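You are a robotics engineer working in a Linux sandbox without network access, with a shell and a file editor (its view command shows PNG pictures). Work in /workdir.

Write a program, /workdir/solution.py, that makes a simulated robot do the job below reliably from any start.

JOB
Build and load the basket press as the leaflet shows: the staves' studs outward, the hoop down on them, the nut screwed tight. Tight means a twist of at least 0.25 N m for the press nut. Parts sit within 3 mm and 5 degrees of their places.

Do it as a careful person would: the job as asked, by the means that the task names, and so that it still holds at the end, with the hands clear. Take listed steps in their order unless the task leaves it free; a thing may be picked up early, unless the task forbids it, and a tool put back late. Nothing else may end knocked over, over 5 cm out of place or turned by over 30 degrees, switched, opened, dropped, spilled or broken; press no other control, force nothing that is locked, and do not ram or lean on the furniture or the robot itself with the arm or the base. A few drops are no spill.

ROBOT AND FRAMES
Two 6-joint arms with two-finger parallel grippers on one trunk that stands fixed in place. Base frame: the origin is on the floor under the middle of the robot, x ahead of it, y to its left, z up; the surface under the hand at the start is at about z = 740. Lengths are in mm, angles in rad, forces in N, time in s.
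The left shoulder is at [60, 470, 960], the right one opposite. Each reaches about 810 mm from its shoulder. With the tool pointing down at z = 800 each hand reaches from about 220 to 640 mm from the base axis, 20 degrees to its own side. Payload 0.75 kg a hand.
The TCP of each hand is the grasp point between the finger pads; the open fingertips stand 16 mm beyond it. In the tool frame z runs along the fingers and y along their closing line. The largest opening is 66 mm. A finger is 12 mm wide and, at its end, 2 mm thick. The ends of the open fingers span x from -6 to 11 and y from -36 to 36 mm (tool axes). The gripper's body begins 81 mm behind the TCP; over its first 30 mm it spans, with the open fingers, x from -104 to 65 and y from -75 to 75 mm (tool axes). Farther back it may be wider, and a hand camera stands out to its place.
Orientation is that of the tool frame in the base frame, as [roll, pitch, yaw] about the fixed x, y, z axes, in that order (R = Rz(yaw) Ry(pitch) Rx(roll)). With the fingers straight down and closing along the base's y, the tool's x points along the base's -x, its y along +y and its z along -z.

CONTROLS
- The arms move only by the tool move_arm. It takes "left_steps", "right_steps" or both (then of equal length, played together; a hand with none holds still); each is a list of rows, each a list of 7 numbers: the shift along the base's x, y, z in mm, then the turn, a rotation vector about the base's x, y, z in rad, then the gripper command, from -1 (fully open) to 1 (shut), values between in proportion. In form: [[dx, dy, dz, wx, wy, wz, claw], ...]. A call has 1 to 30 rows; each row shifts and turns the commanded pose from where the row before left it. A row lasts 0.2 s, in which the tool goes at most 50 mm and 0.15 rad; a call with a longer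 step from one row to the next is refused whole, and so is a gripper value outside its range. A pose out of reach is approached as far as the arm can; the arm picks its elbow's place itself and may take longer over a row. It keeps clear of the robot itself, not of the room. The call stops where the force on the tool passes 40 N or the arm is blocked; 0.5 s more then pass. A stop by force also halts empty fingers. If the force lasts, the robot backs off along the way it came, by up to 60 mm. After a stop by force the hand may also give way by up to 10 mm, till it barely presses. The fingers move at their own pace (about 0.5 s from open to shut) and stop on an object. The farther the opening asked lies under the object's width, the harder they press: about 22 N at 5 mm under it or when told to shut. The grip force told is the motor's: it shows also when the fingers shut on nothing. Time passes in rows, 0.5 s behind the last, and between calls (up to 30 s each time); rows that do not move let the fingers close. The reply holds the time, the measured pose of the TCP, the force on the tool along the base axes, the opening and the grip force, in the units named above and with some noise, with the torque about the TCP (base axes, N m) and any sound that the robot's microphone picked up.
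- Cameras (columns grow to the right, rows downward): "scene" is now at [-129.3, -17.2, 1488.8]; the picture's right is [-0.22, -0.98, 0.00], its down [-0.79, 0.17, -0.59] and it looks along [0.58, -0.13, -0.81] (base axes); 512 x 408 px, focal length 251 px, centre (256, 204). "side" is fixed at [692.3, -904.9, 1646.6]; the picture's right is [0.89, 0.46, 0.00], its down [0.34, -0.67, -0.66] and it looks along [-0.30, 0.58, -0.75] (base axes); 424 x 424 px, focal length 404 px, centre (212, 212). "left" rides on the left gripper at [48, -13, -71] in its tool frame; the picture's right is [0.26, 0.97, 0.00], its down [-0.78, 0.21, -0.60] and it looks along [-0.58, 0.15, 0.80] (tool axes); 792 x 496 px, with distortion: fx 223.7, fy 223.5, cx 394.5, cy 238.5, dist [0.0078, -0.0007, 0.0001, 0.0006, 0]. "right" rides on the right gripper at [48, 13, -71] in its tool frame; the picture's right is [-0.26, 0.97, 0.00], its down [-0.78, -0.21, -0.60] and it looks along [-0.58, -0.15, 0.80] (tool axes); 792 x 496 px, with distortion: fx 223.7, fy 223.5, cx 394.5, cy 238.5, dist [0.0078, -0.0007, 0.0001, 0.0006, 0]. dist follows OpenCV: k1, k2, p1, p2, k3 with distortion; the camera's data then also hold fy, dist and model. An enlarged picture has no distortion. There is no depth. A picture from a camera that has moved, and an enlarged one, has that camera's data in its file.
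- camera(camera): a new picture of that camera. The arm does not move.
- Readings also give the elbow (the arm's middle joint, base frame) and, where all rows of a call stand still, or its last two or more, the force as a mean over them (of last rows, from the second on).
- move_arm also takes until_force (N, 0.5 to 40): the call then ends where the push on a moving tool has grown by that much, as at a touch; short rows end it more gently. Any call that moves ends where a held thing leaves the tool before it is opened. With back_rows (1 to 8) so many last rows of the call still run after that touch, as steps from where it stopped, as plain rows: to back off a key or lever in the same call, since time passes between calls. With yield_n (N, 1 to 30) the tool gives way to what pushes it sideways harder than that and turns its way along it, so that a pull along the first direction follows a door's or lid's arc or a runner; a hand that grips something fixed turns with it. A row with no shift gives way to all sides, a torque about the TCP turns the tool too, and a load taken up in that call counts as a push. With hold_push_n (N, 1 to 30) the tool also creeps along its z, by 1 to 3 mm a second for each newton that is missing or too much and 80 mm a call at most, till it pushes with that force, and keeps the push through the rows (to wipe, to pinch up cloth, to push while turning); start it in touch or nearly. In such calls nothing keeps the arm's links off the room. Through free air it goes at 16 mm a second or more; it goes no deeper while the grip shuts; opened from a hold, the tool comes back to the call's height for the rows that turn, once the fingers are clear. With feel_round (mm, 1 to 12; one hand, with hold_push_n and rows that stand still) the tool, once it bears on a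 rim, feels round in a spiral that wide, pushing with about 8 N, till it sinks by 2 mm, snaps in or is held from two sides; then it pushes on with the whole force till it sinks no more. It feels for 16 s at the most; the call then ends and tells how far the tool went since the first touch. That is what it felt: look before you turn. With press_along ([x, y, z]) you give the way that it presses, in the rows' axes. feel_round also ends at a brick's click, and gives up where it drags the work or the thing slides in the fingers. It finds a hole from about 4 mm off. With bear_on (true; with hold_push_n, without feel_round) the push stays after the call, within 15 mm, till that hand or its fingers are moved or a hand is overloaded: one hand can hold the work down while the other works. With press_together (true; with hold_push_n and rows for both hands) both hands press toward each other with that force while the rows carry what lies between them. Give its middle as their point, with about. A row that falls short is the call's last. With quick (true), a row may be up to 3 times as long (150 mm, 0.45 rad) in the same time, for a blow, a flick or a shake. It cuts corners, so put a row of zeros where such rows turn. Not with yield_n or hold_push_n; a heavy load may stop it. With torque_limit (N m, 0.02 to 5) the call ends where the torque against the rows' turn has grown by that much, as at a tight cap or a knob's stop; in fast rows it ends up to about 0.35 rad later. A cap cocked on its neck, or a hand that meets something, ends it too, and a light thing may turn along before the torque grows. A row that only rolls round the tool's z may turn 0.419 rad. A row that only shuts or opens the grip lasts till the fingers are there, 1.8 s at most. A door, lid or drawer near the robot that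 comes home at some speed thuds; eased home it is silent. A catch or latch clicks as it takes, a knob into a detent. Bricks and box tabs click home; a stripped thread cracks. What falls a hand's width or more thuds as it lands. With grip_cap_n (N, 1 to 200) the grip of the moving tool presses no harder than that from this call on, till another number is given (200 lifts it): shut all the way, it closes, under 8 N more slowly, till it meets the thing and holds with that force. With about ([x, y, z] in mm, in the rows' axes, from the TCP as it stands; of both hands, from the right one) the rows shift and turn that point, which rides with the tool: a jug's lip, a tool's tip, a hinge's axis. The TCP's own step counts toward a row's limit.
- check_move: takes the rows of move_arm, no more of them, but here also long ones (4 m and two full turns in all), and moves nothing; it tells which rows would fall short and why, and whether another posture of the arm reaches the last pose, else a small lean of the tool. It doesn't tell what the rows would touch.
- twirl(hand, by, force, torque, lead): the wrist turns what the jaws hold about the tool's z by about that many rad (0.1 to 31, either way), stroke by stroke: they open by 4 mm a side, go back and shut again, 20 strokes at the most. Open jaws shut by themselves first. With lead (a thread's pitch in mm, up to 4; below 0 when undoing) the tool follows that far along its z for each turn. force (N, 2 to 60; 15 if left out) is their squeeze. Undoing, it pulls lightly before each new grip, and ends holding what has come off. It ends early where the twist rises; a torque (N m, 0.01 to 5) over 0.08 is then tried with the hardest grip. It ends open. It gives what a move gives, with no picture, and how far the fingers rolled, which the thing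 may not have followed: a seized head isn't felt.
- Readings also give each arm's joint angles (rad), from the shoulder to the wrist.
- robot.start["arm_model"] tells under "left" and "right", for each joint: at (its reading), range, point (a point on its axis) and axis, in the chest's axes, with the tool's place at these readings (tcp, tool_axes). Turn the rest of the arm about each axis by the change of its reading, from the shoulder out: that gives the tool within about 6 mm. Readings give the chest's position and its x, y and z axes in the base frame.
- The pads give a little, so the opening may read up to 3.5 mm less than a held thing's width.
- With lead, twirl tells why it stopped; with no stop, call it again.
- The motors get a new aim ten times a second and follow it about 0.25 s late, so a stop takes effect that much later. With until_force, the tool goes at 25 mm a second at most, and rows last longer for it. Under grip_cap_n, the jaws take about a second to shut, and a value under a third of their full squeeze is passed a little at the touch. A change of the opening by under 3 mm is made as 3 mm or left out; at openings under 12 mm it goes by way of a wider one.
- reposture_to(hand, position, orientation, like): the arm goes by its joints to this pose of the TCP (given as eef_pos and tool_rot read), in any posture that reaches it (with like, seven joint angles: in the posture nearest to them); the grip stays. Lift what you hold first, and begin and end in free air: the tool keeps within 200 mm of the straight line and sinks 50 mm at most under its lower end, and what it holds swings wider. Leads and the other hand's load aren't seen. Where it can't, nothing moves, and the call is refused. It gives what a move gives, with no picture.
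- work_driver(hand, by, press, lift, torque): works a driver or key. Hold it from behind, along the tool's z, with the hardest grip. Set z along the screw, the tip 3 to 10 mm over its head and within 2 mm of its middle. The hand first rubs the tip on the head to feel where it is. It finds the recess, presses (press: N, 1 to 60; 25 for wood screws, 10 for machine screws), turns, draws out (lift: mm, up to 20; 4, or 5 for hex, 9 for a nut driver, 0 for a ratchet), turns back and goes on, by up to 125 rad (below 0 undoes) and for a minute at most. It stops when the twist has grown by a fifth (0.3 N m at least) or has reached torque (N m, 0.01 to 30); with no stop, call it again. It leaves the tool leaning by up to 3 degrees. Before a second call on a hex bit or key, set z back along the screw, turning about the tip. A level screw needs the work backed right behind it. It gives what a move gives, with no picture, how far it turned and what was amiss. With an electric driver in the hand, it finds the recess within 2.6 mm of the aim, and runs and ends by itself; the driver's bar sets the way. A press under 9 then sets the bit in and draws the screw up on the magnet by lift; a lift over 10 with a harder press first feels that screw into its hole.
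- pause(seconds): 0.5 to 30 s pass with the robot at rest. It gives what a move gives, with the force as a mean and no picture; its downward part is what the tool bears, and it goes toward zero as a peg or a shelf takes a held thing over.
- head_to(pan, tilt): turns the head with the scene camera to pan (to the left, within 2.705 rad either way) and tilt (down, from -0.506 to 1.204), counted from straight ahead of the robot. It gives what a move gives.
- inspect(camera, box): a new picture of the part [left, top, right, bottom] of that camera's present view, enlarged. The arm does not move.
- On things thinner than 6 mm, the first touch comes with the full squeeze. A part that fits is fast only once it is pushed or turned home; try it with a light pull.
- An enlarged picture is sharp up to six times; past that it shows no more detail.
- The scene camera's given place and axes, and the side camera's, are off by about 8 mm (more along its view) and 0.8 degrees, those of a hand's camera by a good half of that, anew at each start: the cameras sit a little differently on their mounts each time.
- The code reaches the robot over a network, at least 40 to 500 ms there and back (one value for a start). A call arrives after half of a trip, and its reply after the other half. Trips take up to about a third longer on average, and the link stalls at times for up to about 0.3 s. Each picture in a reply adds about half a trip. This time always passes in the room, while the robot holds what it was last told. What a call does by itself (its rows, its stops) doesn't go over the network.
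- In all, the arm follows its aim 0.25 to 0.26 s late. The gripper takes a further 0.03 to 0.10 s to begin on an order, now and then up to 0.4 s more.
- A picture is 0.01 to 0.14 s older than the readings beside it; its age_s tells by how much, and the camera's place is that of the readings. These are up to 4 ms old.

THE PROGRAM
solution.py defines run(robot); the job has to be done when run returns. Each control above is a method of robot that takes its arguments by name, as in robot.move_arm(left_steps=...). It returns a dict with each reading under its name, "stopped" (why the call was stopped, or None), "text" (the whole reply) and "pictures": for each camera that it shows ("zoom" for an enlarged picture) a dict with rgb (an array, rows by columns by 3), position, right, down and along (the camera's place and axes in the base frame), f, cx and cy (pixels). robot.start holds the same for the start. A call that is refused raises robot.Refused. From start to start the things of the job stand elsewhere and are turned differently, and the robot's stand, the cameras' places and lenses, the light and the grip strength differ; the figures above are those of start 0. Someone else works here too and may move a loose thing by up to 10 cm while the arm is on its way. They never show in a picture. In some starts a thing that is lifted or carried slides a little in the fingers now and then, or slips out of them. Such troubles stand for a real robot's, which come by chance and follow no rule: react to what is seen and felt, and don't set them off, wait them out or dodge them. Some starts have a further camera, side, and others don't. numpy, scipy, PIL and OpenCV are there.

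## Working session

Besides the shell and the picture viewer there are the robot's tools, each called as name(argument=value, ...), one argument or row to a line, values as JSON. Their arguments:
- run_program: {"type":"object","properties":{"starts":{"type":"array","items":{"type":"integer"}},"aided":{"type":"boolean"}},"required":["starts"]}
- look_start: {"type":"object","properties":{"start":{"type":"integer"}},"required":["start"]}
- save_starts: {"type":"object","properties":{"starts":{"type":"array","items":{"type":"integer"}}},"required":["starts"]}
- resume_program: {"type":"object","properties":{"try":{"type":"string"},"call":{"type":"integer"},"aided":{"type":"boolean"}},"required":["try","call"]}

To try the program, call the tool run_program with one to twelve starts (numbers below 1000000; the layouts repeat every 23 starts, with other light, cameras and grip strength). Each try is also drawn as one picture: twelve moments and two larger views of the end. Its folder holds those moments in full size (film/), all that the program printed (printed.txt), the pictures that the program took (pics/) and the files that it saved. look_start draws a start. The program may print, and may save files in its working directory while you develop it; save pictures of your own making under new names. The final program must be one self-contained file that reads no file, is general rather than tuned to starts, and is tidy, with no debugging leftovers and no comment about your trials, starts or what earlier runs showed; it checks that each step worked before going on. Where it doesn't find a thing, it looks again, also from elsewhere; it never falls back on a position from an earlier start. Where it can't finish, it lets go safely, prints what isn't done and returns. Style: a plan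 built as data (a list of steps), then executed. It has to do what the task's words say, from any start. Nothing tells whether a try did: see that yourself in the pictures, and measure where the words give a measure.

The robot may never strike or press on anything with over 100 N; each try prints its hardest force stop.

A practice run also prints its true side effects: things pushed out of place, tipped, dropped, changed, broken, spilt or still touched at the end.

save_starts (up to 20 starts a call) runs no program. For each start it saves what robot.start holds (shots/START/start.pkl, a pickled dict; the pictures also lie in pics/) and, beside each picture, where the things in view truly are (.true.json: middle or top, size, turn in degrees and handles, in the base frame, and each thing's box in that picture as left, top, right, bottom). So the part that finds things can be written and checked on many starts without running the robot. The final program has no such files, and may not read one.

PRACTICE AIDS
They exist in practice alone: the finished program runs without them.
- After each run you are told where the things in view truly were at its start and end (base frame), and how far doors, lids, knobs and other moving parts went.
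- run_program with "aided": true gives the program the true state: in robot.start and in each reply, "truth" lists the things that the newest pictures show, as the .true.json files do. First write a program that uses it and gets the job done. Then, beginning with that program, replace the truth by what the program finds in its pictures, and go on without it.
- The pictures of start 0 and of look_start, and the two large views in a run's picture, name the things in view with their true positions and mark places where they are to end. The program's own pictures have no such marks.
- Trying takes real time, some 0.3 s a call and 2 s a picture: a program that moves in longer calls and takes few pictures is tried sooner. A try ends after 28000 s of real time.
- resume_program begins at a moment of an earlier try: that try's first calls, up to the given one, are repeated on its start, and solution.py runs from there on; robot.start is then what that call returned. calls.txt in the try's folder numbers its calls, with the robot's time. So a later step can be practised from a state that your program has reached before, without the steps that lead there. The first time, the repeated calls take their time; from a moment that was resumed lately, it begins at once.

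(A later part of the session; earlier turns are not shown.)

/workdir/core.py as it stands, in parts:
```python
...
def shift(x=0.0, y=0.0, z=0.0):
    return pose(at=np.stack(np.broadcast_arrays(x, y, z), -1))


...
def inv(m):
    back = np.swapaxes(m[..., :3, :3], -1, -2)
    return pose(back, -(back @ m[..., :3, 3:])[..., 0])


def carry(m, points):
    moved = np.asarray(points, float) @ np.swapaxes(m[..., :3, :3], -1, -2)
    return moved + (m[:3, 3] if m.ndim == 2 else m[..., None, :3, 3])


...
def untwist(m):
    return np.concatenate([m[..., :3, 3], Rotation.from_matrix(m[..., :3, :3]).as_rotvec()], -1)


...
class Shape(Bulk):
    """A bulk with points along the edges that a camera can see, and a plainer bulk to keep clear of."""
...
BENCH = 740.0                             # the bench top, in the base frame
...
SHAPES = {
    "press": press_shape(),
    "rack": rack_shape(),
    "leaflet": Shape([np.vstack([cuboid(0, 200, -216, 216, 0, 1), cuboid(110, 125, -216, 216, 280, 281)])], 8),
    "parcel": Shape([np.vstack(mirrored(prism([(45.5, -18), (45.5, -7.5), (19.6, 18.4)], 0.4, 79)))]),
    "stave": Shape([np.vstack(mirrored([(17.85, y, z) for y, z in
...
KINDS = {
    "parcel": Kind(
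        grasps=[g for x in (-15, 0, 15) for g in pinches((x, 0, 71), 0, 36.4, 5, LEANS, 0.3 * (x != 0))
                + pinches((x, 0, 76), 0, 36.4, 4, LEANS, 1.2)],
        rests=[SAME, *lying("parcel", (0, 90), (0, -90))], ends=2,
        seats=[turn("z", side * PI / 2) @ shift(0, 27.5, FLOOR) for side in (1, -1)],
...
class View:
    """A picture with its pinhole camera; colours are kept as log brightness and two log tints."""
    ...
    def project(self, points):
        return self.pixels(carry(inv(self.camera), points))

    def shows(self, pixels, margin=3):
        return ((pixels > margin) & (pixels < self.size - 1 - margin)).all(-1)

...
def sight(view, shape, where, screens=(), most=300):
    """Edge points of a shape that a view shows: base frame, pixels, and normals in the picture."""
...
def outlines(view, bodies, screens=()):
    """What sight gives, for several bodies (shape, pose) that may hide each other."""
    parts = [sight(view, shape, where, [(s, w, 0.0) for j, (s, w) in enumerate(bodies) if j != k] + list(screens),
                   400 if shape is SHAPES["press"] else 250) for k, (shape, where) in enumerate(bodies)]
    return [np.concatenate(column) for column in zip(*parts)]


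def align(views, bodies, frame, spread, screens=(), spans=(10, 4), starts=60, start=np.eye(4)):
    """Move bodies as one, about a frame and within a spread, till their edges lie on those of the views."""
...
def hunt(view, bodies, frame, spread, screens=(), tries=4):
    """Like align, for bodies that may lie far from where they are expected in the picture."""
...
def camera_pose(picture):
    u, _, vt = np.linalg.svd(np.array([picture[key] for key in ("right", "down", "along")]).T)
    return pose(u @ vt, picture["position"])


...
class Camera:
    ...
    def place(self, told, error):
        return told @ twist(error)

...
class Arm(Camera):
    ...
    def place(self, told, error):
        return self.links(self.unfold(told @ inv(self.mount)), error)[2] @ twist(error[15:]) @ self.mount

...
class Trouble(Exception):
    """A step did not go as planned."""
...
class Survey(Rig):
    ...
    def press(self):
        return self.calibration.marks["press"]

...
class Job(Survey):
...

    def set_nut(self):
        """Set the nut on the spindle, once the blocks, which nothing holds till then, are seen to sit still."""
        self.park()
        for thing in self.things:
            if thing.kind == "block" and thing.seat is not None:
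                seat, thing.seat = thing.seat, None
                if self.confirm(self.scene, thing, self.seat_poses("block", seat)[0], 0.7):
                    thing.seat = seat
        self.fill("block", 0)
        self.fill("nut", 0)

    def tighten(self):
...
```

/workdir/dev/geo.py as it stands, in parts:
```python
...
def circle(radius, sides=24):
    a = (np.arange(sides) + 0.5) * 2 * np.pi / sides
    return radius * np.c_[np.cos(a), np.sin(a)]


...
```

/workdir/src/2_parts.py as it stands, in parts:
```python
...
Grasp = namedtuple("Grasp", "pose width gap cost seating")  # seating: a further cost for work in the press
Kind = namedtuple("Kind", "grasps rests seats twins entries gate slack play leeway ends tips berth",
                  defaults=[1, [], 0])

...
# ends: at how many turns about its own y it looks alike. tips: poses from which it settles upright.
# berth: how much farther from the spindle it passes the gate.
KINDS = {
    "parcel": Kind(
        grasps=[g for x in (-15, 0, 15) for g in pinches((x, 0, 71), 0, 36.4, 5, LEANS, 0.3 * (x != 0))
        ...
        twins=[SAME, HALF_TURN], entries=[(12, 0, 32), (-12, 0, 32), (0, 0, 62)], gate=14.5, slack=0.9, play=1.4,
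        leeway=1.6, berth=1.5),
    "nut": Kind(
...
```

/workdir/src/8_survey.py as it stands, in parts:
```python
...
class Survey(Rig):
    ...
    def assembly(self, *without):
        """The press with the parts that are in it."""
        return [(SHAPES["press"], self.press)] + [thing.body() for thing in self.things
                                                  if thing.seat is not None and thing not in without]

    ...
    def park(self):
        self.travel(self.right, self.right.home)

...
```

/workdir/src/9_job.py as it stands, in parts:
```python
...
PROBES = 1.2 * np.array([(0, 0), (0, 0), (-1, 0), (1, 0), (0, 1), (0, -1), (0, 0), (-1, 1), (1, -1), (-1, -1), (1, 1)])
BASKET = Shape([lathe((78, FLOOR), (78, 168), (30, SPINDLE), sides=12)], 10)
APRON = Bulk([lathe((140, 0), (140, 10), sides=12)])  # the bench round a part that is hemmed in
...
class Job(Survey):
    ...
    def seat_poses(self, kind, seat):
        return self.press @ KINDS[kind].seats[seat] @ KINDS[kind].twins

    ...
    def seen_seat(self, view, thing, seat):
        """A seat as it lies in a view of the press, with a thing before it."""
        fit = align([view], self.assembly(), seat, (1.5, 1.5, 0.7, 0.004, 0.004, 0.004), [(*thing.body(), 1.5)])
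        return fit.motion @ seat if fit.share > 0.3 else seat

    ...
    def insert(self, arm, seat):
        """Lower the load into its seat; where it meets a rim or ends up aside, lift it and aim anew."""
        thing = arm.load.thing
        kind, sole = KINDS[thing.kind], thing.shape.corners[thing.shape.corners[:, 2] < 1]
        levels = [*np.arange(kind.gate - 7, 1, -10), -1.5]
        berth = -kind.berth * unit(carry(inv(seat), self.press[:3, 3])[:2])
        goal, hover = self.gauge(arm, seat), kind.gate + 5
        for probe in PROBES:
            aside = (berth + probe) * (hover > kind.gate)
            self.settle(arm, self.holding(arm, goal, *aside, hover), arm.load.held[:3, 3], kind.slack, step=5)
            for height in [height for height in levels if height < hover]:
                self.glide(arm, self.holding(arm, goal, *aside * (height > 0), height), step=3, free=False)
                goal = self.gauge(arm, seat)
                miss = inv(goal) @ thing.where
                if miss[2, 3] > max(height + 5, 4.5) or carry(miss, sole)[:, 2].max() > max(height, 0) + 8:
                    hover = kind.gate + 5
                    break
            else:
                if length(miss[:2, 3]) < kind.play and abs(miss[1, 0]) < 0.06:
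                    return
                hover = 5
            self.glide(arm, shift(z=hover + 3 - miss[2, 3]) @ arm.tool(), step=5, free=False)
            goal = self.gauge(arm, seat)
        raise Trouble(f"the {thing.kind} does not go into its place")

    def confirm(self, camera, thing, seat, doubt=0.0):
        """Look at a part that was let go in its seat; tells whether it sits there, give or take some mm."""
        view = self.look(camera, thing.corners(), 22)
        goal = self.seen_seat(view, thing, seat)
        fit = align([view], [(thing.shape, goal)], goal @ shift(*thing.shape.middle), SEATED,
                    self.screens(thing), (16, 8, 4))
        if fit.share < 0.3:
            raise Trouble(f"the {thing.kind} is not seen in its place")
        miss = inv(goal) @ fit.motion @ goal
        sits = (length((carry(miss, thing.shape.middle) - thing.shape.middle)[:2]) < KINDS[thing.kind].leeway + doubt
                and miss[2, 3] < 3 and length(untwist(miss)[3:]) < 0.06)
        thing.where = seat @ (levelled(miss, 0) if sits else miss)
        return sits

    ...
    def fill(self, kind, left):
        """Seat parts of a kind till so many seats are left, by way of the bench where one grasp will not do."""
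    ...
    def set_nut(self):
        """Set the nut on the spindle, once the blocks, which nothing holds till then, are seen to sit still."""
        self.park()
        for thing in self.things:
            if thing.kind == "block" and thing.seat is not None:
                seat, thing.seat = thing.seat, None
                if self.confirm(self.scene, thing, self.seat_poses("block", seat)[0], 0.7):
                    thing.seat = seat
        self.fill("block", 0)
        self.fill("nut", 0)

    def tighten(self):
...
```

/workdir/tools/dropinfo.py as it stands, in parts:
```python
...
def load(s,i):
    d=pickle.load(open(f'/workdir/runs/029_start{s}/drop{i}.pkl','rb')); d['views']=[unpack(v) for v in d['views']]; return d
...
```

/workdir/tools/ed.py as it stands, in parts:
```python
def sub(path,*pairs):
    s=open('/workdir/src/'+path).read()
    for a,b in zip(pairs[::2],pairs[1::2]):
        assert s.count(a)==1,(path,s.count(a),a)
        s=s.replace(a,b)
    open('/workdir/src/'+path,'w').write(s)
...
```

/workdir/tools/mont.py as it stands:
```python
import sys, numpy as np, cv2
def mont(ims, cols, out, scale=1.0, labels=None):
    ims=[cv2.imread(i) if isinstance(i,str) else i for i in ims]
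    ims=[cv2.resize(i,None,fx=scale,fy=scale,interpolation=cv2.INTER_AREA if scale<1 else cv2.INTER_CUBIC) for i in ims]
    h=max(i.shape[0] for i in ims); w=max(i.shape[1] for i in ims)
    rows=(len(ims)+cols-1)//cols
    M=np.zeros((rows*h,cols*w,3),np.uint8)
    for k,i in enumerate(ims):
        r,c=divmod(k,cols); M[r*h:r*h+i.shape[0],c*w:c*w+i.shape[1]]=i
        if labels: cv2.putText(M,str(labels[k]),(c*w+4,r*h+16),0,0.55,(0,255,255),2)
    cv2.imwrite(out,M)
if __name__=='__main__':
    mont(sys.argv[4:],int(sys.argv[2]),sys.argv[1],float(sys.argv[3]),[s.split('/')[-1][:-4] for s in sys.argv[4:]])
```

View /tmp/m.png

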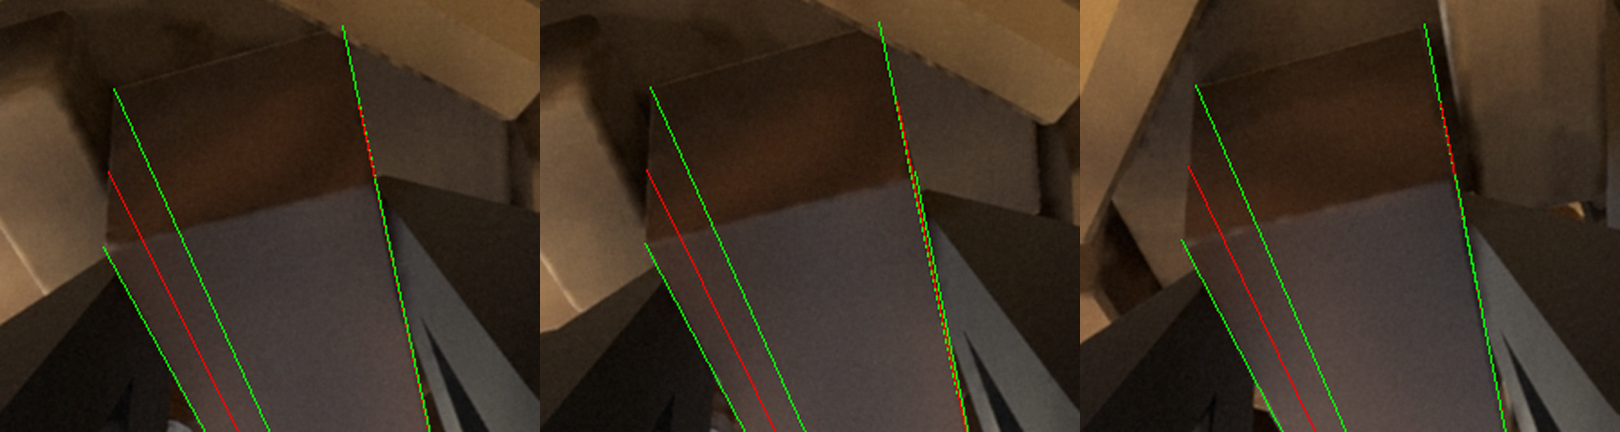

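```bash
cd /workdir && for r in "047_start126 430 -150" "047_start127 480 -50" "047_start128 430 -200" "047_start129 430 -150"; do set -- $r; ids=$(python3 - <<E
import glob,json
from PIL import Image
L=sorted((int(f.split('/')[-1].split('_')[0]),f) for f in glob.glob('runs/$1/pics/*_zoom.json'))
h=[n for n,f in L if json.load(open(f))['position'][0]<50]
print(' '.join(f'{n}:01' for n in h[-2:]))
E
); echo $1 $ids; OMP_NUM_THREADS=1 python3 tools/trace.py runs/$1 $2 $3 $ids; cp /tmp/m.png /tmp/m_$1.png; done; python3 tools/mont.py /tmp/m.png 2 1.0 /tmp/m_047*.png
```

```text
047_start126 670:01 671:01
670 press 0.72 | board@[-25.   0.] d=[0.  0.1] 0.1° 0.77/95 | board@[25.  0.] d=[0.5 0.8] -0.3° 0.90/49 | block@[-0. 21.] d=[-0.4  0.9] 0.2° 0.78/130 | block@[  0. -21.] d=[ 0.5 -0.1] -0.1° 0.80/110
671 press 0.71 | board@[-25.   0.] d=[0. 0.] -0.0° 0.78/96 | board@[25.  0.] d=[0.6 0.7] -0.3° 0.92/50 | block@[-0. 21.] d=[-0.4  0.9] 0.3° 0.77/130 | block@[  0. -21.] d=[ 0.5 -0.1] -0.1° 0.76/110
047_start127 708:01 709:01
708 press 0.57 | board@[-25.   0.] d=[-0.   2.5] -5.2° 0.80/117 | board@[25.  0.] d=[ 0.3 -1.4] -2.5° 0.85/76 | block@[-0. 21.] d=[2.3 1.3] -2.5° 0.77/139 | block@[  0. -21.] d=[ 0.2 -0.7] -3.6° 0.71/128
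709 press 0.57 | board@[-25.   0.] d=[-0.   2.3] -5.0° 0.79/114 | board@[25.  0.] d=[ 0.3 -1.2] -1.9° 0.83/82 | block@[-0. 21.] d=[2.3 1.2] -2.4° 0.78/141 | block@[  0. -21.] d=[ 0.3 -0.7] -3.3° 0.67/131
047_start128 716:01 717:01
716 press 0.67 | board@[-25.   0.] d=[-1.4  0.2] -0.1° 0.74/84 | board@[25.  0.] d=[-0.   0.5] -0.8° 0.86/43 | block@[-0. 21.] d=[0.7 0.3] 0.0° 0.71/129 | block@[  0. -21.] d=[-0.4  0.5] 0.0° 0.75/107
717 press 0.69 | board@[-25.   0.] d=[-1.3  0.1] -0.1° 0.72/85 | board@[25.  0.] d=[0.1 0.5] -0.7° 0.84/47 | block@[-0. 21.] d=[0.7 0.3] 0.0° 0.75/129 | block@[  0. -21.] d=[-0.3  0.6] -0.0° 0.77/107
047_start129 961:01 962:01
961 press 0.69 | board@[-25.   0.] d=[0.1 0.1] -0.2° 0.81/93 | board@[25.  0.] d=[-0.7  1.3] 0.0° 0.95/37 | block@[-0. 21.] d=[0.4 0.9] 0.2° 0.80/143 | block@[  0. -21.] d=[-0.4 -0.7] 0.3° 0.83/109
962 press 0.69 | board@[-25.   0.] d=[0.  0.1] -0.2° 0.81/93 | board@[25.  0.] d=[-0.7  1.3] 0.2° 0.96/37 | block@[-0. 21.] d=[0.4 0.8] 0.2° 0.81/138 | block@[  0. -21.] d=[-0.4 -0.7] 0.3° 0.83/109
```

View /tmp/m.png

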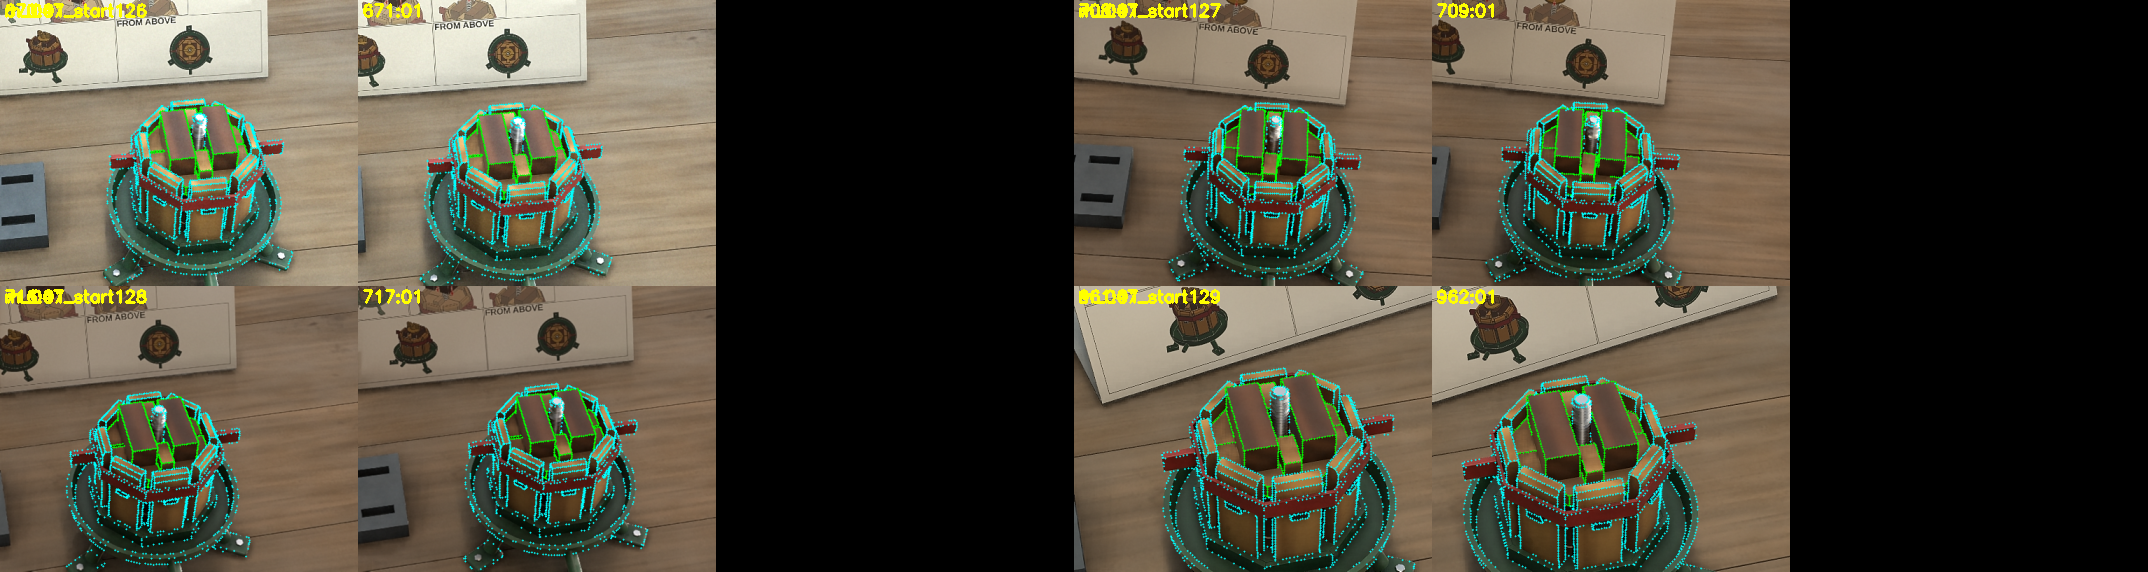

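```bash
cd /workdir && cat > tools/trace2.py <<'E'
"""Offline: poses of the parcels in all saved pictures that look at the press between two picture numbers."""
import sys,json,glob; sys.path[:0]=['/workdir','/workdir/tools']
from core import *
run=sys.argv[1]; press=shift(float(sys.argv[2]),float(sys.argv[3]),BENCH); a,b,step=map(int,sys.argv[4:7])
def seats(k): return [(SHAPES[k],press@s) for s in KINDS[k].seats]
ims=[];labels=[]
L=sorted(int(f.split('/')[-1].split('_')[0]) for f in glob.glob(run+'/pics/*_zoom.json'))
for n in [n for n in L if a<=n<=b][::step]:
    d=json.load(open(f'{run}/pics/{n:03d}_zoom.json')); rgb=cv2.imread(f'{run}/pics/{n:03d}_zoom.png')[...,::-1].copy()
    cam=camera_pose({k:np.array(d[k]) for k in('right','down','along','position')})
    v=View(rgb,d['f'],(d['cx']-.5,d['cy']-.5),cam)
    if not v.shows(v.project(carry(press,np.array([(0,0,100.)]))),40).all(): continue
    base=[(SHAPES['press'],press)]; P=seats('parcel')
    fit=hunt(v,base,press@shift(z=100),(9,9,6,.04,.04,.04),[(s,w,1) for s,w in P],tries=8)
    if fit.share<0.4: continue
    v=View(rgb,d['f'],(d['cx']-.5,d['cy']-.5),inv(fit.motion)@cam)
    out=f'{n} press {fit.share:.2f}'
    pic=rgb[...,::-1].copy()
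    for s,w in P:
        others=[(a_,b_,.3) for a_,b_ in base+P if not np.allclose(b_,w)]
        f=align([v],[(s,w)],w@shift(*s.middle),(2.5,2.5,.3,.005,.005,.05),others,(16,8,4),100)
        m=f.motion@w; dl=carry(m,s.middle)-carry(w,s.middle); yaw=np.degrees(untwist(inv(w)@m)[5])
        out+=f' | @{(carry(w,s.middle)-press[:3,3])[:2].round()} d={dl[:2].round(1)} {yaw:.1f}° {f.share:.2f}/{f.count}'
        for p in sight(v,s,m,others)[1]: cv2.circle(pic,tuple(p.round().astype(int)),1,(0,255,0),-1)
    for p in outlines(v,base,[(s,w,0) for s,w in P])[1]: cv2.circle(pic,tuple(p.round().astype(int)),1,(255,255,0),-1)
    print(out); ims.append(pic); labels.append(n)
from mont import mont
mont(ims[:16],4,'/tmp/m.png',0.5,labels)
E
OMP_NUM_THREADS=1 python3 tools/trace2.py runs/047_start128 430 -200 100 560 1 | cut -c1-150 | head -70
```

```text
101 press 0.90 | @[-28.   0.] d=[3.3 6. ] 1.1° 0.52/166 | @[28.  0.] d=[-4.   7.1] 1.0° 0.46/169
112 press 0.71 | @[-28.   0.] d=[0. 0.] 0.0° 0.00/0 | @[28.  0.] d=[-1.4 -0.3] 6.4° 0.25/169
153 press 0.53 | @[-28.   0.] d=[ 1.6 -1.4] -1.1° 0.14/114 | @[28.  0.] d=[-0.7  1.6] 0.8° 0.10/212
157 press 0.73 | @[-28.   0.] d=[ 2.  -5.3] 0.5° 0.10/160 | @[28.  0.] d=[-1.9 -3.8] 2.5° 0.30/201
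159 press 0.81 | @[-28.   0.] d=[ 0.9 -3.6] -0.4° 0.20/187 | @[28.  0.] d=[ 1.1 -0.2] -0.1° 0.54/197
164 press 0.79 | @[-28.   0.] d=[ 1.3 -1.8] -0.5° 0.06/192 | @[28.  0.] d=[ 0.6 -1.7] -0.4° 0.64/207
196 press 0.54 | @[-28.   0.] d=[4.8 1.3] -4.3° 0.11/243 | @[28.  0.] d=[ 0.7 -1.5] -0.3° 0.49/164
199 press 0.77 | @[-28.   0.] d=[-0.9  0.3] 2.7° 0.35/207 | @[28.  0.] d=[ 0.5 -1.7] -0.3° 0.40/148
202 press 0.80 | @[-28.   0.] d=[ 1.5 -0.2] -0.0° 0.58/204 | @[28.  0.] d=[ 0.3 -1.9] -0.2° 0.35/147
204 press 0.79 | @[-28.   0.] d=[0.1 0.5] 3.2° 0.38/209 | @[28.  0.] d=[ 0.5 -1.9] -0.4° 0.40/148
207 press 0.77 | @[-28.   0.] d=[1.  0.4] -0.1° 0.56/206 | @[28.  0.] d=[ 0.3 -1.7] -0.1° 0.37/146
209 press 0.77 | @[-28.   0.] d=[-0.4  0.6] 2.5° 0.37/209 | @[28.  0.] d=[ 0.5 -1.7] -0.2° 0.42/148
212 press 0.78 | @[-28.   0.] d=[ 0.  -0.8] -0.1° 0.57/200 | @[28.  0.] d=[ 0.8 -1.3] 0.1° 0.34/148
217 press 0.80 | @[-28.   0.] d=[ 0.  -1.7] -0.3° 0.65/207 | @[28.  0.] d=[ 0.2 -2.7] -1.4° 0.41/183
232 press 0.51 | @[-28.   0.] d=[ 1.5 -0.1] 0.4° 0.58/185 | @[28.  0.] d=[ 0.8 -1.2] -0.9° 0.55/195
240 press 0.46 | @[-28.   0.] d=[ 0.3 -1. ] 0.0° 0.63/176 | @[28.  0.] d=[ 0.7 -0.2] -0.9° 0.37/193
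242 press 0.46 | @[-28.   0.] d=[ 0.2 -1.1] 0.2° 0.60/164 | @[28.  0.] d=[0.4 2.3] -0.5° 0.40/190
247 press 0.61 | @[-28.   0.] d=[ 0.1 -0.1] -1.2° 0.61/173 | @[28.  0.] d=[ 0.5 -1.6] -1.2° 0.50/193
257 press 0.42 | @[-28.   0.] d=[ 0.5 -0.9] -0.9° 0.65/126 | @[28.  0.] d=[ 0.8 -1.7] -0.8° 0.32/221
268 press 0.52 | @[-28.   0.] d=[ 0.4 -0.8] -0.9° 0.47/103 | @[28.  0.] d=[ 0.9 -1.4] -0.6° 0.42/206
280 press 0.43 | @[-28.   0.] d=[ 0.6 -1.4] -0.1° 0.44/141 | @[28.  0.] d=[ 0.5 -1.1] -0.6° 0.53/111
288 press 0.42 | @[-28.   0.] d=[0. 4.] -0.8° 0.25/150 | @[28.  0.] d=[0.6 3.2] -0.9° 0.72/79
293 press 0.59 | @[-28.   0.] d=[ 0.1 -1.6] -0.3° 0.52/139 | @[28.  0.] d=[ 0. -1.] -1.1° 0.73/66
310 press 0.77 | @[-28.   0.] d=[ 0.2 -1.7] -0.8° 0.61/238 | @[28.  0.] d=[ 0.1 -1.7] -1.0° 0.69/180
317 press 0.61 | @[-28.   0.] d=[ 0.1 -1.8] -0.3° 0.71/241 | @[28.  0.] d=[1.6 1.6] -1.3° 0.12/170
323 press 0.84 | @[-28.   0.] d=[ 0.9 -2.5] 0.2° 0.40/202 | @[28.  0.] d=[ 2.4 -0.5] 0.1° 0.09/56
328 press 0.73 | @[-28.   0.] d=[-0.2 -1.3] -0.3° 0.75/215 | @[28.  0.] d=[ 0.6 -1.5] -0.6° 0.73/178
338 press 0.49 | @[-28.   0.] d=[ 2.4 -0. ] -2.3° 0.08/47 | @[28.  0.] d=[ 0.4 -2.4] -1.0° 0.30/203
370 press 0.49 | @[-28.   0.] d=[-0.7 -2. ] 1.0° 0.57/83 | @[28.  0.] d=[ 0.3 -1.7] -0.9° 0.60/164
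385 press 0.49 | @[-28.   0.] d=[-0.2 -1.3] -0.3° 0.60/223 | @[28.  0.] d=[0.4 5.1] -0.6° 0.41/142
388 press 0.47 | @[-28.   0.] d=[ 0.4 -1.7] -0.1° 0.51/176 | @[28.  0.] d=[0.5 1.1] -1.5° 0.25/116
390 press 0.44 | @[-28.   0.] d=[ 0.2 -1.5] -0.1° 0.46/177 | @[28.  0.] d=[-1.2  3.6] -3.4° 0.22/101
395 press 0.63 | @[-28.   0.] d=[ 0.1 -1.3] -0.5° 0.61/187 | @[28.  0.] d=[0.3 1.4] -1.4° 0.61/88
443 press 0.51 | @[-28.   0.] d=[ 0. -2.] -0.3° 0.41/128 | @[28.  0.] d=[ 0.5 -1.9] -0.4° 0.63/140
473 press 0.44 | @[-28.   0.] d=[-0.3 -2.2] -0.2° 0.65/216 | @[28.  0.] d=[ 0.4 -2.3] -1.3° 0.69/149
476 press 0.47 | @[-28.   0.] d=[-0.3 -3.3] -0.8° 0.48/213 | @[28.  0.] d=[ 1.  -2.5] -0.9° 0.56/154
478 press 0.44 | @[-28.   0.] d=[-0.6 -2.8] -0.4° 0.38/210 | @[28.  0.] d=[ 0.9 -2.4] -0.8° 0.53/133
484 press 0.47 | @[-28.   0.] d=[ 0.2 -2.2] -0.6° 0.57/183 | @[28.  0.] d=[ 0.4 -2.9] -2.1° 0.55/133
521 press 0.42 | @[-28.   0.] d=[ 2.3 -0.6] -2.7° 0.21/207 | @[28.  0.] d=[ 0.7 -1.5] -1.1° 0.55/191
533 press 0.44 | @[-28.   0.] d=[ 0.8 -2. ] 0.5° 0.43/181 | @[28.  0.] d=[ 0.8 -2. ] -1.0° 0.44/177
```

```bash
cd /workdir && cat tools/ed.py && python3 - <<'E'
import sys; sys.path.insert(0,'tools')
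from ed import *
sub('src/2_parts.py',
'''Kind = namedtuple("Kind", "grasps rests seats twins entries gate slack play leeway ends tips berth",
                  defaults=[1, [], 0])''',
'''Kind = namedtuple("Kind", "grasps rests seats twins entries gate slack play leeway ends tips berth drop",
                  defaults=[1, [], 0, -1.5])''',
'''# berth: how much farther from the spindle it passes the gate.
''','''# berth: how much farther from the spindle it passes the gate.
# drop: how far over its seat it is let go; over 0 where a fingertip would else drag on what lies beside it.
''',
'leeway=1.6, berth=1.5)','leeway=1.6, berth=1.5, drop=2.0)')
sub('src/9_job.py',
'levels = [*np.arange(kind.gate - 7, 1, -10), -1.5]','levels = [*np.arange(kind.gate - 7, 1, -10), kind.drop]',
'*aside * (height > 0), height)','*aside * (height > kind.drop), height)',
'''        fit = align([view], self.assembly(), seat,''','''        fit = align([view], self.assembly(thing), seat,''',
'''        if fit.share < 0.3:
            raise Trouble(f"the {thing.kind} is not seen in its place")
''','''        if fit.share < 0.3:
            return False
''',
'''        """Set the nut on the spindle, once the blocks, which nothing holds till then, are seen to sit still."""
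        self.park()
        for thing in self.things:
            if thing.kind == "block" and thing.seat is not None:
                seat, thing.seat = thing.seat, None
                if self.confirm(self.scene, thing, self.seat_poses("block", seat)[0], 0.7):
                    thing.seat = seat
        self.fill("block", 0)
        self.fill("nut", 0)
''','''        """Set the nut on the spindle, once the boards and blocks, which nothing holds till then, are seen in place."""
        for looks in range(3, -1, -1):
            self.fill("board", 0)
            self.fill("block", 0)
            self.park()
            layers = [thing for thing in self.things if thing.kind in DOUBT and looks]
            shifted = [thing for thing in layers if not self.confirm(
                self.scene, thing, self.seat_poses(thing.kind, thing.seat)[0], DOUBT[thing.kind])]
            if not shifted:
                break
            for thing in layers:
                if thing in shifted or thing.kind == "block" and any(other.kind == "board" for other in shifted):
                    thing.seat = None
        self.fill("nut", 0)
''',
'''BASKET = Shape(''','''DOUBT = {"board": 0.0, "block": 0.6}               # what the head camera's look adds to a part's leeway
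BASKET = Shape(''')
E
grep -n "class Thing" -A32 src/4_find.py; sed -n 120,175p src/8_survey.py
```

```text
def sub(path,*pairs):
    s=open('/workdir/src/'+path).read()
    for a,b in zip(pairs[::2],pairs[1::2]):
        assert s.count(a)==1,(path,s.count(a),a)
        s=s.replace(a,b)
    open('/workdir/src/'+path,'w').write(s)
def between(path,a,b,new):
    s=open('/workdir/src/'+path).read(); i=s.index(a); j=s.index(b,i+1) if b else len(s)
    open('/workdir/src/'+path,'w').write(s[:i]+new+s[j:])
11:class Thing:
12-    def __init__(self, kind, where):
13-        self.kind, self.shape, self.where = kind, SHAPES[kind], where
14-        self.seat, self.moves = None, 0
15-
16-    def body(self):
17-        return self.shape, self.where
18-
19-    def corners(self):
20-        return carry(self.where, self.shape.corners)
21-
22-    def frame(self):
23-        return pose(at=carry(self.where, self.shape.middle))
24-
25-    def upright(self):
26-        return self.where[2, 2] > 0.995
27-
28-
29-class Evidence:
30-    """For each place over the bench, how well the views agree that an edge runs there."""
31-
32-    def __init__(self, views, bodies, middle):
33-        self.sharp, self.views = views, [view.reduced(2) for view in views]
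34-        self.maps = [np.int8(np.round(120 * edge_maps(view, 1.0))) for view in self.views]
35-        self.screens, self.layers = [(shape.bulk, where, 2) for shape, where in bodies], {}
36-        self.grid = np.dstack(np.mgrid[150:825:CELL, -615:615:CELL]).astype(np.float32) + np.float32((0, middle))
37-        self.coarse = self.grid[3::6, 3::6].reshape(-1, 2)
38-        wood = prism(np.mgrid[200:620:12, -620:320:12].reshape(2, -1).T, BENCH)
39-        self.wood = [np.median(np.vstack([self.tints(view, wood), (0.4, 0)]), 0) for view in self.views]
40-
41-    def tints(self, view, points):
42-        """The tints at those of the points that a view shows."""
43-        pixels = view.project(points)
        known = self.fixtures() + [thing.body() for thing in seated]
        hints = [(thing.kind, thing.where) for thing in self.things if thing.seat is None]
        hints += [(kind, self.press @ seat) for kind in wanted[:1] for seat in KINDS[kind].seats if self.bench]
        for again in range(3):
            views = views[:1] + views[1:][-8:] + self.overviews(next(self.headings) if again else 0)
            loose, missing = inventory(views, known, wanted, self.press[1, 3], hints)
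            if not missing:
                break
        self.things = seated + loose
        if not self.bench:
            corners = [carry(where, shape.corners) for shape, where in self.fixtures()[:2] + [t.body() for t in loose]]
            self.bench = Bulk([prism(np.vstack(corners)[:, :2], BENCH - 100, BENCH + 100)])

Traceback (most recent call last):
  File "<stdin>", line 3, in <module>
  File "/workdir/tools/ed.py", line 2, in sub
    s=open('/workdir/src/'+path).read()
      ~~~~^^^^^^^^^^^^^^^^^^^^^^
FileNotFoundError: [Errno 2] No such file or directory: '/workdir/src/src/2_parts.py'
```

```bash
cd /workdir && python3 - <<'E'
import sys; sys.path.insert(0,'tools')
from ed import *
sub('2_parts.py',
'''Kind = namedtuple("Kind", "grasps rests seats twins entries gate slack play leeway ends tips berth",
                  defaults=[1, [], 0])''',
'''Kind = namedtuple("Kind", "grasps rests seats twins entries gate slack play leeway ends tips berth drop",
                  defaults=[1, [], 0, -1.5])''',
'''# berth: how much farther from the spindle it passes the gate.
''','''# berth: how much farther from the spindle it passes the gate.
# drop: how far over its seat it is let go; over 0 where a fingertip would else drag on the part beside it.
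''',
'leeway=1.6, berth=1.5)','leeway=1.6, berth=1.5, drop=2.0)')
sub('9_job.py',
'levels = [*np.arange(kind.gate - 7, 1, -10), -1.5]','levels = [*np.arange(kind.gate - 7, 1, -10), kind.drop]',
'*aside * (height > 0), height)','*aside * (height > kind.drop), height)',
'''        fit = align([view], self.assembly(), seat,''','''        fit = align([view], self.assembly(thing), seat,''',
'''        if fit.share < 0.3:
            raise Trouble(f"the {thing.kind} is not seen in its place")
''','''        if fit.share < 0.3:
            return False
''',
'''    def set_nut(self):
        """Set the nut on the spindle, once the blocks, which nothing holds till then, are seen to sit still."""
        self.park()
        for thing in self.things:
            if thing.kind == "block" and thing.seat is not None:
                seat, thing.seat = thing.seat, None
                if self.confirm(self.scene, thing, self.seat_poses("block", seat)[0], 0.7):
                    thing.seat = seat
        self.fill("block", 0)
        self.fill("nut", 0)
''','''    def unshifted(self):
        """Look at the boards and blocks with the head camera; what has shifted, or lies on such, counts as loose."""
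        self.park()
        layers = [thing for thing in self.things if thing.kind in DOUBT]
        shifted = [thing for thing in layers if not self.confirm(
            self.scene, thing, self.seat_poses(thing.kind, thing.seat)[0], DOUBT[thing.kind])]
        for thing in layers:
            if thing in shifted or thing.kind == "block" and any(other.kind == "board" for other in shifted):
                thing.seat = None
        return not shifted

    def set_nut(self):
        """Set the nut on the spindle, once the boards and blocks, which nothing holds till then, are in place."""
        for left in (2, 1, 0):
            self.fill("board", 0)
            self.fill("block", 0)
            if not left or self.unshifted():
                break
        self.fill("nut", 0)
''',
'''BASKET = Shape(''','''DOUBT = {"board": 0.0, "block": 0.6}               # what a look with the head camera adds to a part's leeway
BASKET = Shape(''')
E
bash tools/build.sh; awk 'length>120' core.py; cat dev/chaos.py dev/wrapper.py dev/review.py dev/harness.py dev/tracing.py | cut -c1-200
```

```text
"""Dev only: the whole job, with a few parts let fall during their carry."""
from tracing import *
import tracing
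class Dropping(Counting):
    cut=None
    def __getattr__(s,name):
        f=Counting.__getattr__(s,name)
        def call(**k):
            if name=='move_arm' and s.cut is not None:
                key=[x for x in k if x.endswith('steps')][0]; rows=[list(r) for r in k[key]]
                if s.cut<len(rows):
                    rows=rows[:s.cut+2]
                    for r in rows[s.cut:]: r[6]=s.claw
                    s.cut=None; f(**{key:rows}); return dict(f(**{key:[[0,0,0,0,0,0,1]]}),stopped='let fall')
                s.cut-=len(rows)
            return f(**k)
        return call
def main(robot,plan):
    t0=time.time(); job=Traced(robot); job.robot=Dropping(robot,job.robot.n); rng=np.random.default_rng(start_no()); count={}
    todo=plan.get(start_no(),{})
    class P:
        sweep=Job.sweep
    Plain=P(); Plain.play=None
    def rows_of(p,arm,stops):
        n=[0]; p.play=lambda arm,aims,*a,**k:n.__setitem__(0,len(aims)); arm.lag.learn=lambda *a:None
        p.sweep(arm,stops); del arm.lag.learn; return n[0]
    def hooked(s,arm,stops,opening=None):
        if sys._getframe(1).f_code.co_name=='deliver':
            kind=arm.load.thing.kind; count[kind]=count.get(kind,0)+1
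            if (kind,count[kind]) in todo:
                n=rows_of(Plain,arm,stops); s.robot.cut=int(todo[kind,count[kind]]*(n-2)); s.robot.claw=1-2*min(66,arm.load.grasp.width+8)/66
                say('PRINT FALL',kind,'row',s.robot.cut,'of',n)
        return Job.sweep(s,arm,stops,opening)
    Traced.sweep=hooked
    core.Job=lambda robot:job
    try: core.run(robot)
    except Exception: say(traceback.format_exc()); raise
    say('END',job.robot.n,'calls t=%.0f real %.0f'%(job.robot.time,time.time()-t0))
import sys
sys.path.insert(0,'/workdir/dev')
from tracing import main
def run(robot): main(robot)
"""Dev only: how the head camera sees the blocks; then shift one and let set_nut deal with it."""
from tracing import *
def main(robot,push):
    job=Traced(robot); job.park(); B=[t for t in job.things if t.kind=='block']
    for t in B:
        seat,t.seat=t.seat,None; say('hand',seat,carry(inv(job.press),t.frame()[:3,3]).round(1))
        w=t.where; job.confirm(job.scene,t,job.seat_poses('block',seat)[0],.7); say('head',carry(inv(job.press),t.frame()[:3,3]).round(1)); t.seat=seat; t.where=w
    if push:
        t=B[0]; seat,t.seat=t.seat,None; w=t.where; m,_=job.choose([t],seat,(0,)); job.pick(m); job.set_down(m.arm,w@shift(0,push,0)@shift(z=-BENCH+w[2,3])@shift(z=BENCH-w[2,3])) if False else None
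        goal=w@shift(0,push,0); job.glide(m.arm,job.holding(m.arm,goal,0,0,8)); job.glide(m.arm,job.holding(m.arm,goal,0,0,-1.5),step=2,free=False); job.release(m.arm); t.where=w; t.seat=seat
        job.attempt('set_nut',())
"""Dev only: cached calibration, truth, logging."""
import sys, pickle, glob, os, time
sys.path[:0]=['/workdir','/workdir/tools']
import numpy as np, cv2
import core
from core import *
np.set_printoptions(precision=2,suppress=True,linewidth=190)
LOGF=None; COUNT=[0]
def say(*a):
    global LOGF
    if LOGF is None: LOGF=open('log.txt','w')
    print(*a,file=LOGF,flush=True)
def six(m): return untwist(m)*[1,1,1,57.3,57.3,57.3]
def key(start): return tuple(np.round(start['pictures']['scene']['position'],0))+(round(start['pictures']['scene']['f']),)
def cached(rig,start):
    for f in sorted(glob.glob('/workdir/runs/*/survey.pkl')):
        d=pickle.load(open(f,'rb'))
        if key(d['start'])==key(start):
            for c in rig.calibration.cameras:
                c.error=d['errors'][c.name]
                if c.name!='scene': c.mount=Arm(c.name,d['start']).mount; c.read(start)
            rig.calibration.marks=d['marks']; return d
def layout_of(start):
    import json
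    best=None
    for s in range(23):
        d=pickle.load(open(f'/workdir/shots/{s}/start.pkl','rb'))
        e=np.abs(np.array(d['left_eef_pos'])-start['left_eef_pos']).sum()+np.abs(np.array(d['right_eef_pos'])-start['right_eef_pos']).sum()
        if best is None or e<best[0]: best=(e,s)
    return best[1]
def true_pose(t):
    n=t['name'].split()[1]; x,y,z=t['centre']
    W=shift(x,y,t['foot_top_z'][0])@turn('z',np.radians(t['yaw']))
    if n=='stave':
        if t['tilt']>45: W=W@turn('z',np.pi)@KINDS['stave'].rests[1]
        else: W=W@turn('z',np.pi)@shift(0,-2.5,0)
    return n,W
def truth_things(s):
    from truth import truth
    return [Thing(*true_pose(t)) for t in truth(s)]
def overlay(view,bodies,screens=(),col=(0,255,255),img=None):
    if img is None:
        img=view.rgb[...,::-1].astype(float); img=np.clip(img*np.clip(115/np.median(img[...,1]),1,3),0,255).astype(np.uint8).copy()
    for k,(sh,W) in enumerate(bodies):
        for p in sight(view,sh,W,[(s,w,0) for j,(s,w) in enumerate(bodies) if j!=k]+list(screens),3000)[1]:
            cv2.circle(img,tuple((p*16).round().astype(int)),10,col,-1,cv2.LINE_AA,4)
    return img
def save(tag,img):
    COUNT[0]+=1; cv2.imwrite('o%03d_%s.jpg'%(COUNT[0],tag),img,[cv2.IMWRITE_JPEG_QUALITY,90]); return COUNT[0]
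def bench(job):
    pts=np.vstack([t.corners() for t in job.things]+[carry(W,s.corners) for s,W in job.fixtures()])
    job.bench=Bulk([prism(pts[:,:2],BENCH-100,BENCH+100)])
"""Dev only: a Job that logs what it does."""
from harness import *
import traceback, copy
class Counting:
    def __init__(s,robot,n=0): s.robot=robot; s.n=n; s.start=robot.start; s.Refused=robot.Refused; s.time=robot.start['time_s']; s.last=None
    def __getattr__(s,name):
        f=getattr(s.robot,name)
        def call(**k):
            r=f(**k); s.n+=1; s.time=r.get('time_s',s.time)
            if name!='inspect': s.last=r
            if r.get('stopped'): say('   STOPPED',s.n,r['stopped'])
            for line in r['text'].split('\n'):
                if 'sound' in line.lower() or 'hear' in line.lower(): say('   SOUND',s.n,line[:200])
            return r
        return call
FITS=[]
def wrapfit(name):
    f=getattr(core,name)
    def g(views,bodies,frame,spread,*a,**k):
        top=not wrapfit.depth; wrapfit.depth+=1
        try: fit=f(views,bodies,frame,spread,*a,**k)
        finally: wrapfit.depth-=1
        if top and not wrapfit.quiet: FITS.append((views[0] if isinstance(views,list) else views,[(s,fit.motion@w) for s,w in bodies],fit,six(inv(frame)@fit.motion@frame),a[0] if a else ()))
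        return fit
    setattr(core,name,g)
wrapfit.depth=0; wrapfit.quiet=False
wrapfit('align'); wrapfit('hunt')
def flush(tag,n):
    if not FITS: return
    imgs={}; txt=[]
    for i,(v,b,fit,m,scr) in enumerate(FITS):
        imgs[id(v)]=overlay(v,b,scr,col=[(0,255,255),(255,255,0),(255,0,255)][i%3],img=imgs.get(id(v))); txt.append('%.2f/%d %s'%(fit.share,fit.count,m.round(1)))
    for k,im in enumerate(imgs.values()): cv2.imwrite('o%04d%s_%s.jpg'%(n,'abcdefghijklmnopqrstuvwxyz'[k%26] if k else '',tag),im,[cv2.IMWRITE_JPEG_QUALITY,88])
    say('  ',n,tag,' | '.join(txt[:4])); FITS.clear()
class Traced(Job):
    def __init__(s,robot):
        s.robot=Counting(robot); s.resumed=s.restore()
        if not s.resumed: super().__init__(s.robot)
    def dump(s):
        r=s.robot; d={k:v for k,v in s.__dict__.items() if k!='robot'}
        class P(pickle.Pickler):
            def persistent_id(self,o):
                for k,v in SHAPES.items():
                    if o is v: return k
                if isinstance(o,np.ndarray) and o.size>300000: return 'big'
        with open('state_%04d_%.1f.pkl'%(r.n,r.time),'wb') as f: P(f).dump(d)
    def restore(s):
        class U(pickle.Unpickler):
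            def persistent_load(self,k): return SHAPES.get(k)
        c=[]
        for f in glob.glob('/workdir/runs/*/state_*.pkl'):
            t=float(f[:-4].split('_')[-1])
            if abs(t-s.robot.time)<1.5 and s.robot.time>0:
                d=U(open(f,'rb')).load(); c.append((max(round(length(a.chain(a.q)[2][:3,3]-s.robot.start[a.name+'_eef_pos'])/3) for a in d['arms']),-os.path.getmtime(f),f,d))
        if not c: return False
        e,_,f,d=min(c,key=lambda c:c[:2]); say('restored',f,e); s.__dict__.update(d); s.robot.n=int(f.split('_')[-2]); return True
def hook(name,text=None):
    f=getattr(Job,name)
    def g(s,*a,**k):
        top=not hook.depth; hook.depth+=1
        try: r=f(s,*a,**k)
        finally:
            hook.depth-=1
            if top: flush(name,s.robot.n)
        if text: say('     ',text(s,r,*a))
        return r
    setattr(Traced,name,g)
hook.depth=0
hook('locate'); hook('in_hand'); hook('sighting'); hook('confirm',lambda s,r,arm,thing,seat,*a:'sits %s %s'%(r,six(inv(seat)@thing.where).round(1))); hook('gauge',lambda s,r,arm,seat:'off %s held %s w
def _choose(s,loose,seat,*a):
    if not loose: return None,0
    s.dump(); t0=time.time(); m,more=Job.choose(s,loose,seat,*a); kind=loose[0].kind
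    if not m: return m,more
    g=KINDS[kind].grasps[m.grasp]
    say('==',s.robot.n,kind,seat,m.arm.name,'from',m.thing.where[:3,3].round(),'to',m.goal[:3,3].round(),'more',more,'cost %.1f'%m.cost,'w',g.width,'pad',(g.pose@shift(*PAD))[:3,3].round(),'lean %.0f'
    return m,more
Traced.choose=_choose
def _settle(s,arm,tool,*a,**k):
    n=s.robot.n; r=Job.settle(s,arm,tool,*a,**k)
    if not r: say('      settle',r,s.robot.n-n,six(inv(tool)@arm.tool()).round(1))
    return r
Traced.settle=_settle

_route=core.route
def route2(arm,goal,*a):
    t0=time.time(); r=_route(arm,goal,*a)
    if time.time()-t0>1.5 or r is None or len(r)>3: say('      route',None if r is None else len(r),'%.1fs'%(time.time()-t0))
    return r
core.route=route2

def start_no():
    return int(os.getcwd().split('start')[-1])
def pack(v): return dict(png=cv2.imencode('.png',v.rgb)[1],f=v.f,centre=v.centre,camera=v.camera,screens=v.screens)
def unpack(d): return View(cv2.imdecode(d['png'],1),d['f'],d['centre'],d['camera'],d['screens'])
def names(bodies): return [(next(k for k,v in SHAPES.items() if v is s),w) for s,w in bodies]
_inv=core.inventory; NINV=[0]
def inv2(views,known,wanted,middle,hints=()):
    NINV[0]+=1; t0=time.time()
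    pickle.dump(dict(views=[pack(v) for v in views],known=names(known),wanted=wanted),open('stock%d.pkl'%NINV[0],'wb'))
    wrapfit.quiet=True; things,missing=_inv(views,known,wanted,middle,hints); wrapfit.quiet=False
    cv2.imwrite('stock%d.jpg'%NINV[0],overlay(views[0],known+[t.body() for t in things]))
    T=truth_things(start_no()%23); o=[]
    for t in things:
        u=min(T,key=lambda u:length(u.frame()[:3,3]-t.frame()[:3,3])); e=six(inv(u.where)@t.where); sym=t.kind in('hoop','block','nut')
        if u.kind!=t.kind or length(e[:3])>12 or min(abs(e[5]),abs(abs(e[5])-180) if sym else 999)>5: o.append('%s%s~%s%s'%(t.kind,t.where[:3,3].round(),u.kind,e.round()))
    say('STOCK',NINV[0],len(views),'views missing',missing,'odd',*o,'%.0fs'%(time.time()-t0))
    return things,missing
core.inventory=inv2
def _find(s):
    wrapfit.quiet=True; pan=Job.panorama
    def p2(self):
        v=pan(self); pickle.dump(pack(v),open('pan.pkl','wb')); return v
    Traced.panorama=p2
    try: Job.find_fixtures(s)
    finally: wrapfit.quiet=False; del Traced.panorama
    say('FIX',[(n,six(w)[[0,1,5]].round()) for n,w in names(s.fixtures())])
Traced.find_fixtures=_find
def _cal(s):
    try: Job.calibrate(s)
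    finally: say('CAL',len(s.calibration.sightings),'median %.2f'%np.median(np.abs(s.calibration.residual)),'max',np.abs(s.calibration.residual).max(1).round(1),six(s.press)[[0,1,5]])
Traced.calibrate=_cal
def _attempt(s,action,arguments):
    if s.resumed and action in('find_fixtures','calibrate','take_stock') and (s.bench or action=='find_fixtures' or (action=='calibrate' and len(s.calibration.sightings)>10)): return True
    say('##',s.robot.n,action,*arguments,'t=%.0f'%s.robot.time); s.dump()
    return Job.attempt(s,action,arguments)
Traced.attempt=_attempt
def _print(*a):
    say('PRINT',*a)
    if sys.exc_info()[0]: say('    at',' < '.join(f.name for f in traceback.extract_tb(sys.exc_info()[2])[::-1] if 'core' in f.filename))
    print(*[str(x)[:90] for x in a])
core.print=_print
def _let_go(s):
    s.dump(); Job.let_go(s)
Traced.let_go=_let_go
def main(robot):
    t0=time.time(); job=Traced(robot)
    core.Job=lambda robot:job
    try: core.run(robot)
    except Exception: say(traceback.format_exc()); raise
    say('END',job.robot.n,'calls t=%.0f real %.0f'%(job.robot.time,time.time()-t0))

def _grip(s,arm,opening,*a):
    Job.grip(s,arm,opening,*a)
    if opening==0: say('      grip',s.robot.n,'w',arm.width,'F',arm.force)
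Traced.grip=_grip
Traced.offset=lambda s,arm,goal: untwist(inv(goal) @ arm.tool() @ arm.load.held)

def _play(s,arm,aims,*a,**k):
    r=Job.play(s,arm,aims,*a,**k)
    if sys._getframe(1).f_code.co_name=='tighten': say('      twist',s.robot.n,'q6 %.3f aim %.3f T %.2f'%(arm.q[5],arm.aim[5],arm.torque),'z %.1f'%arm.tool()[2,3],'F',arm.force)
    return r
Traced.play=_play
```

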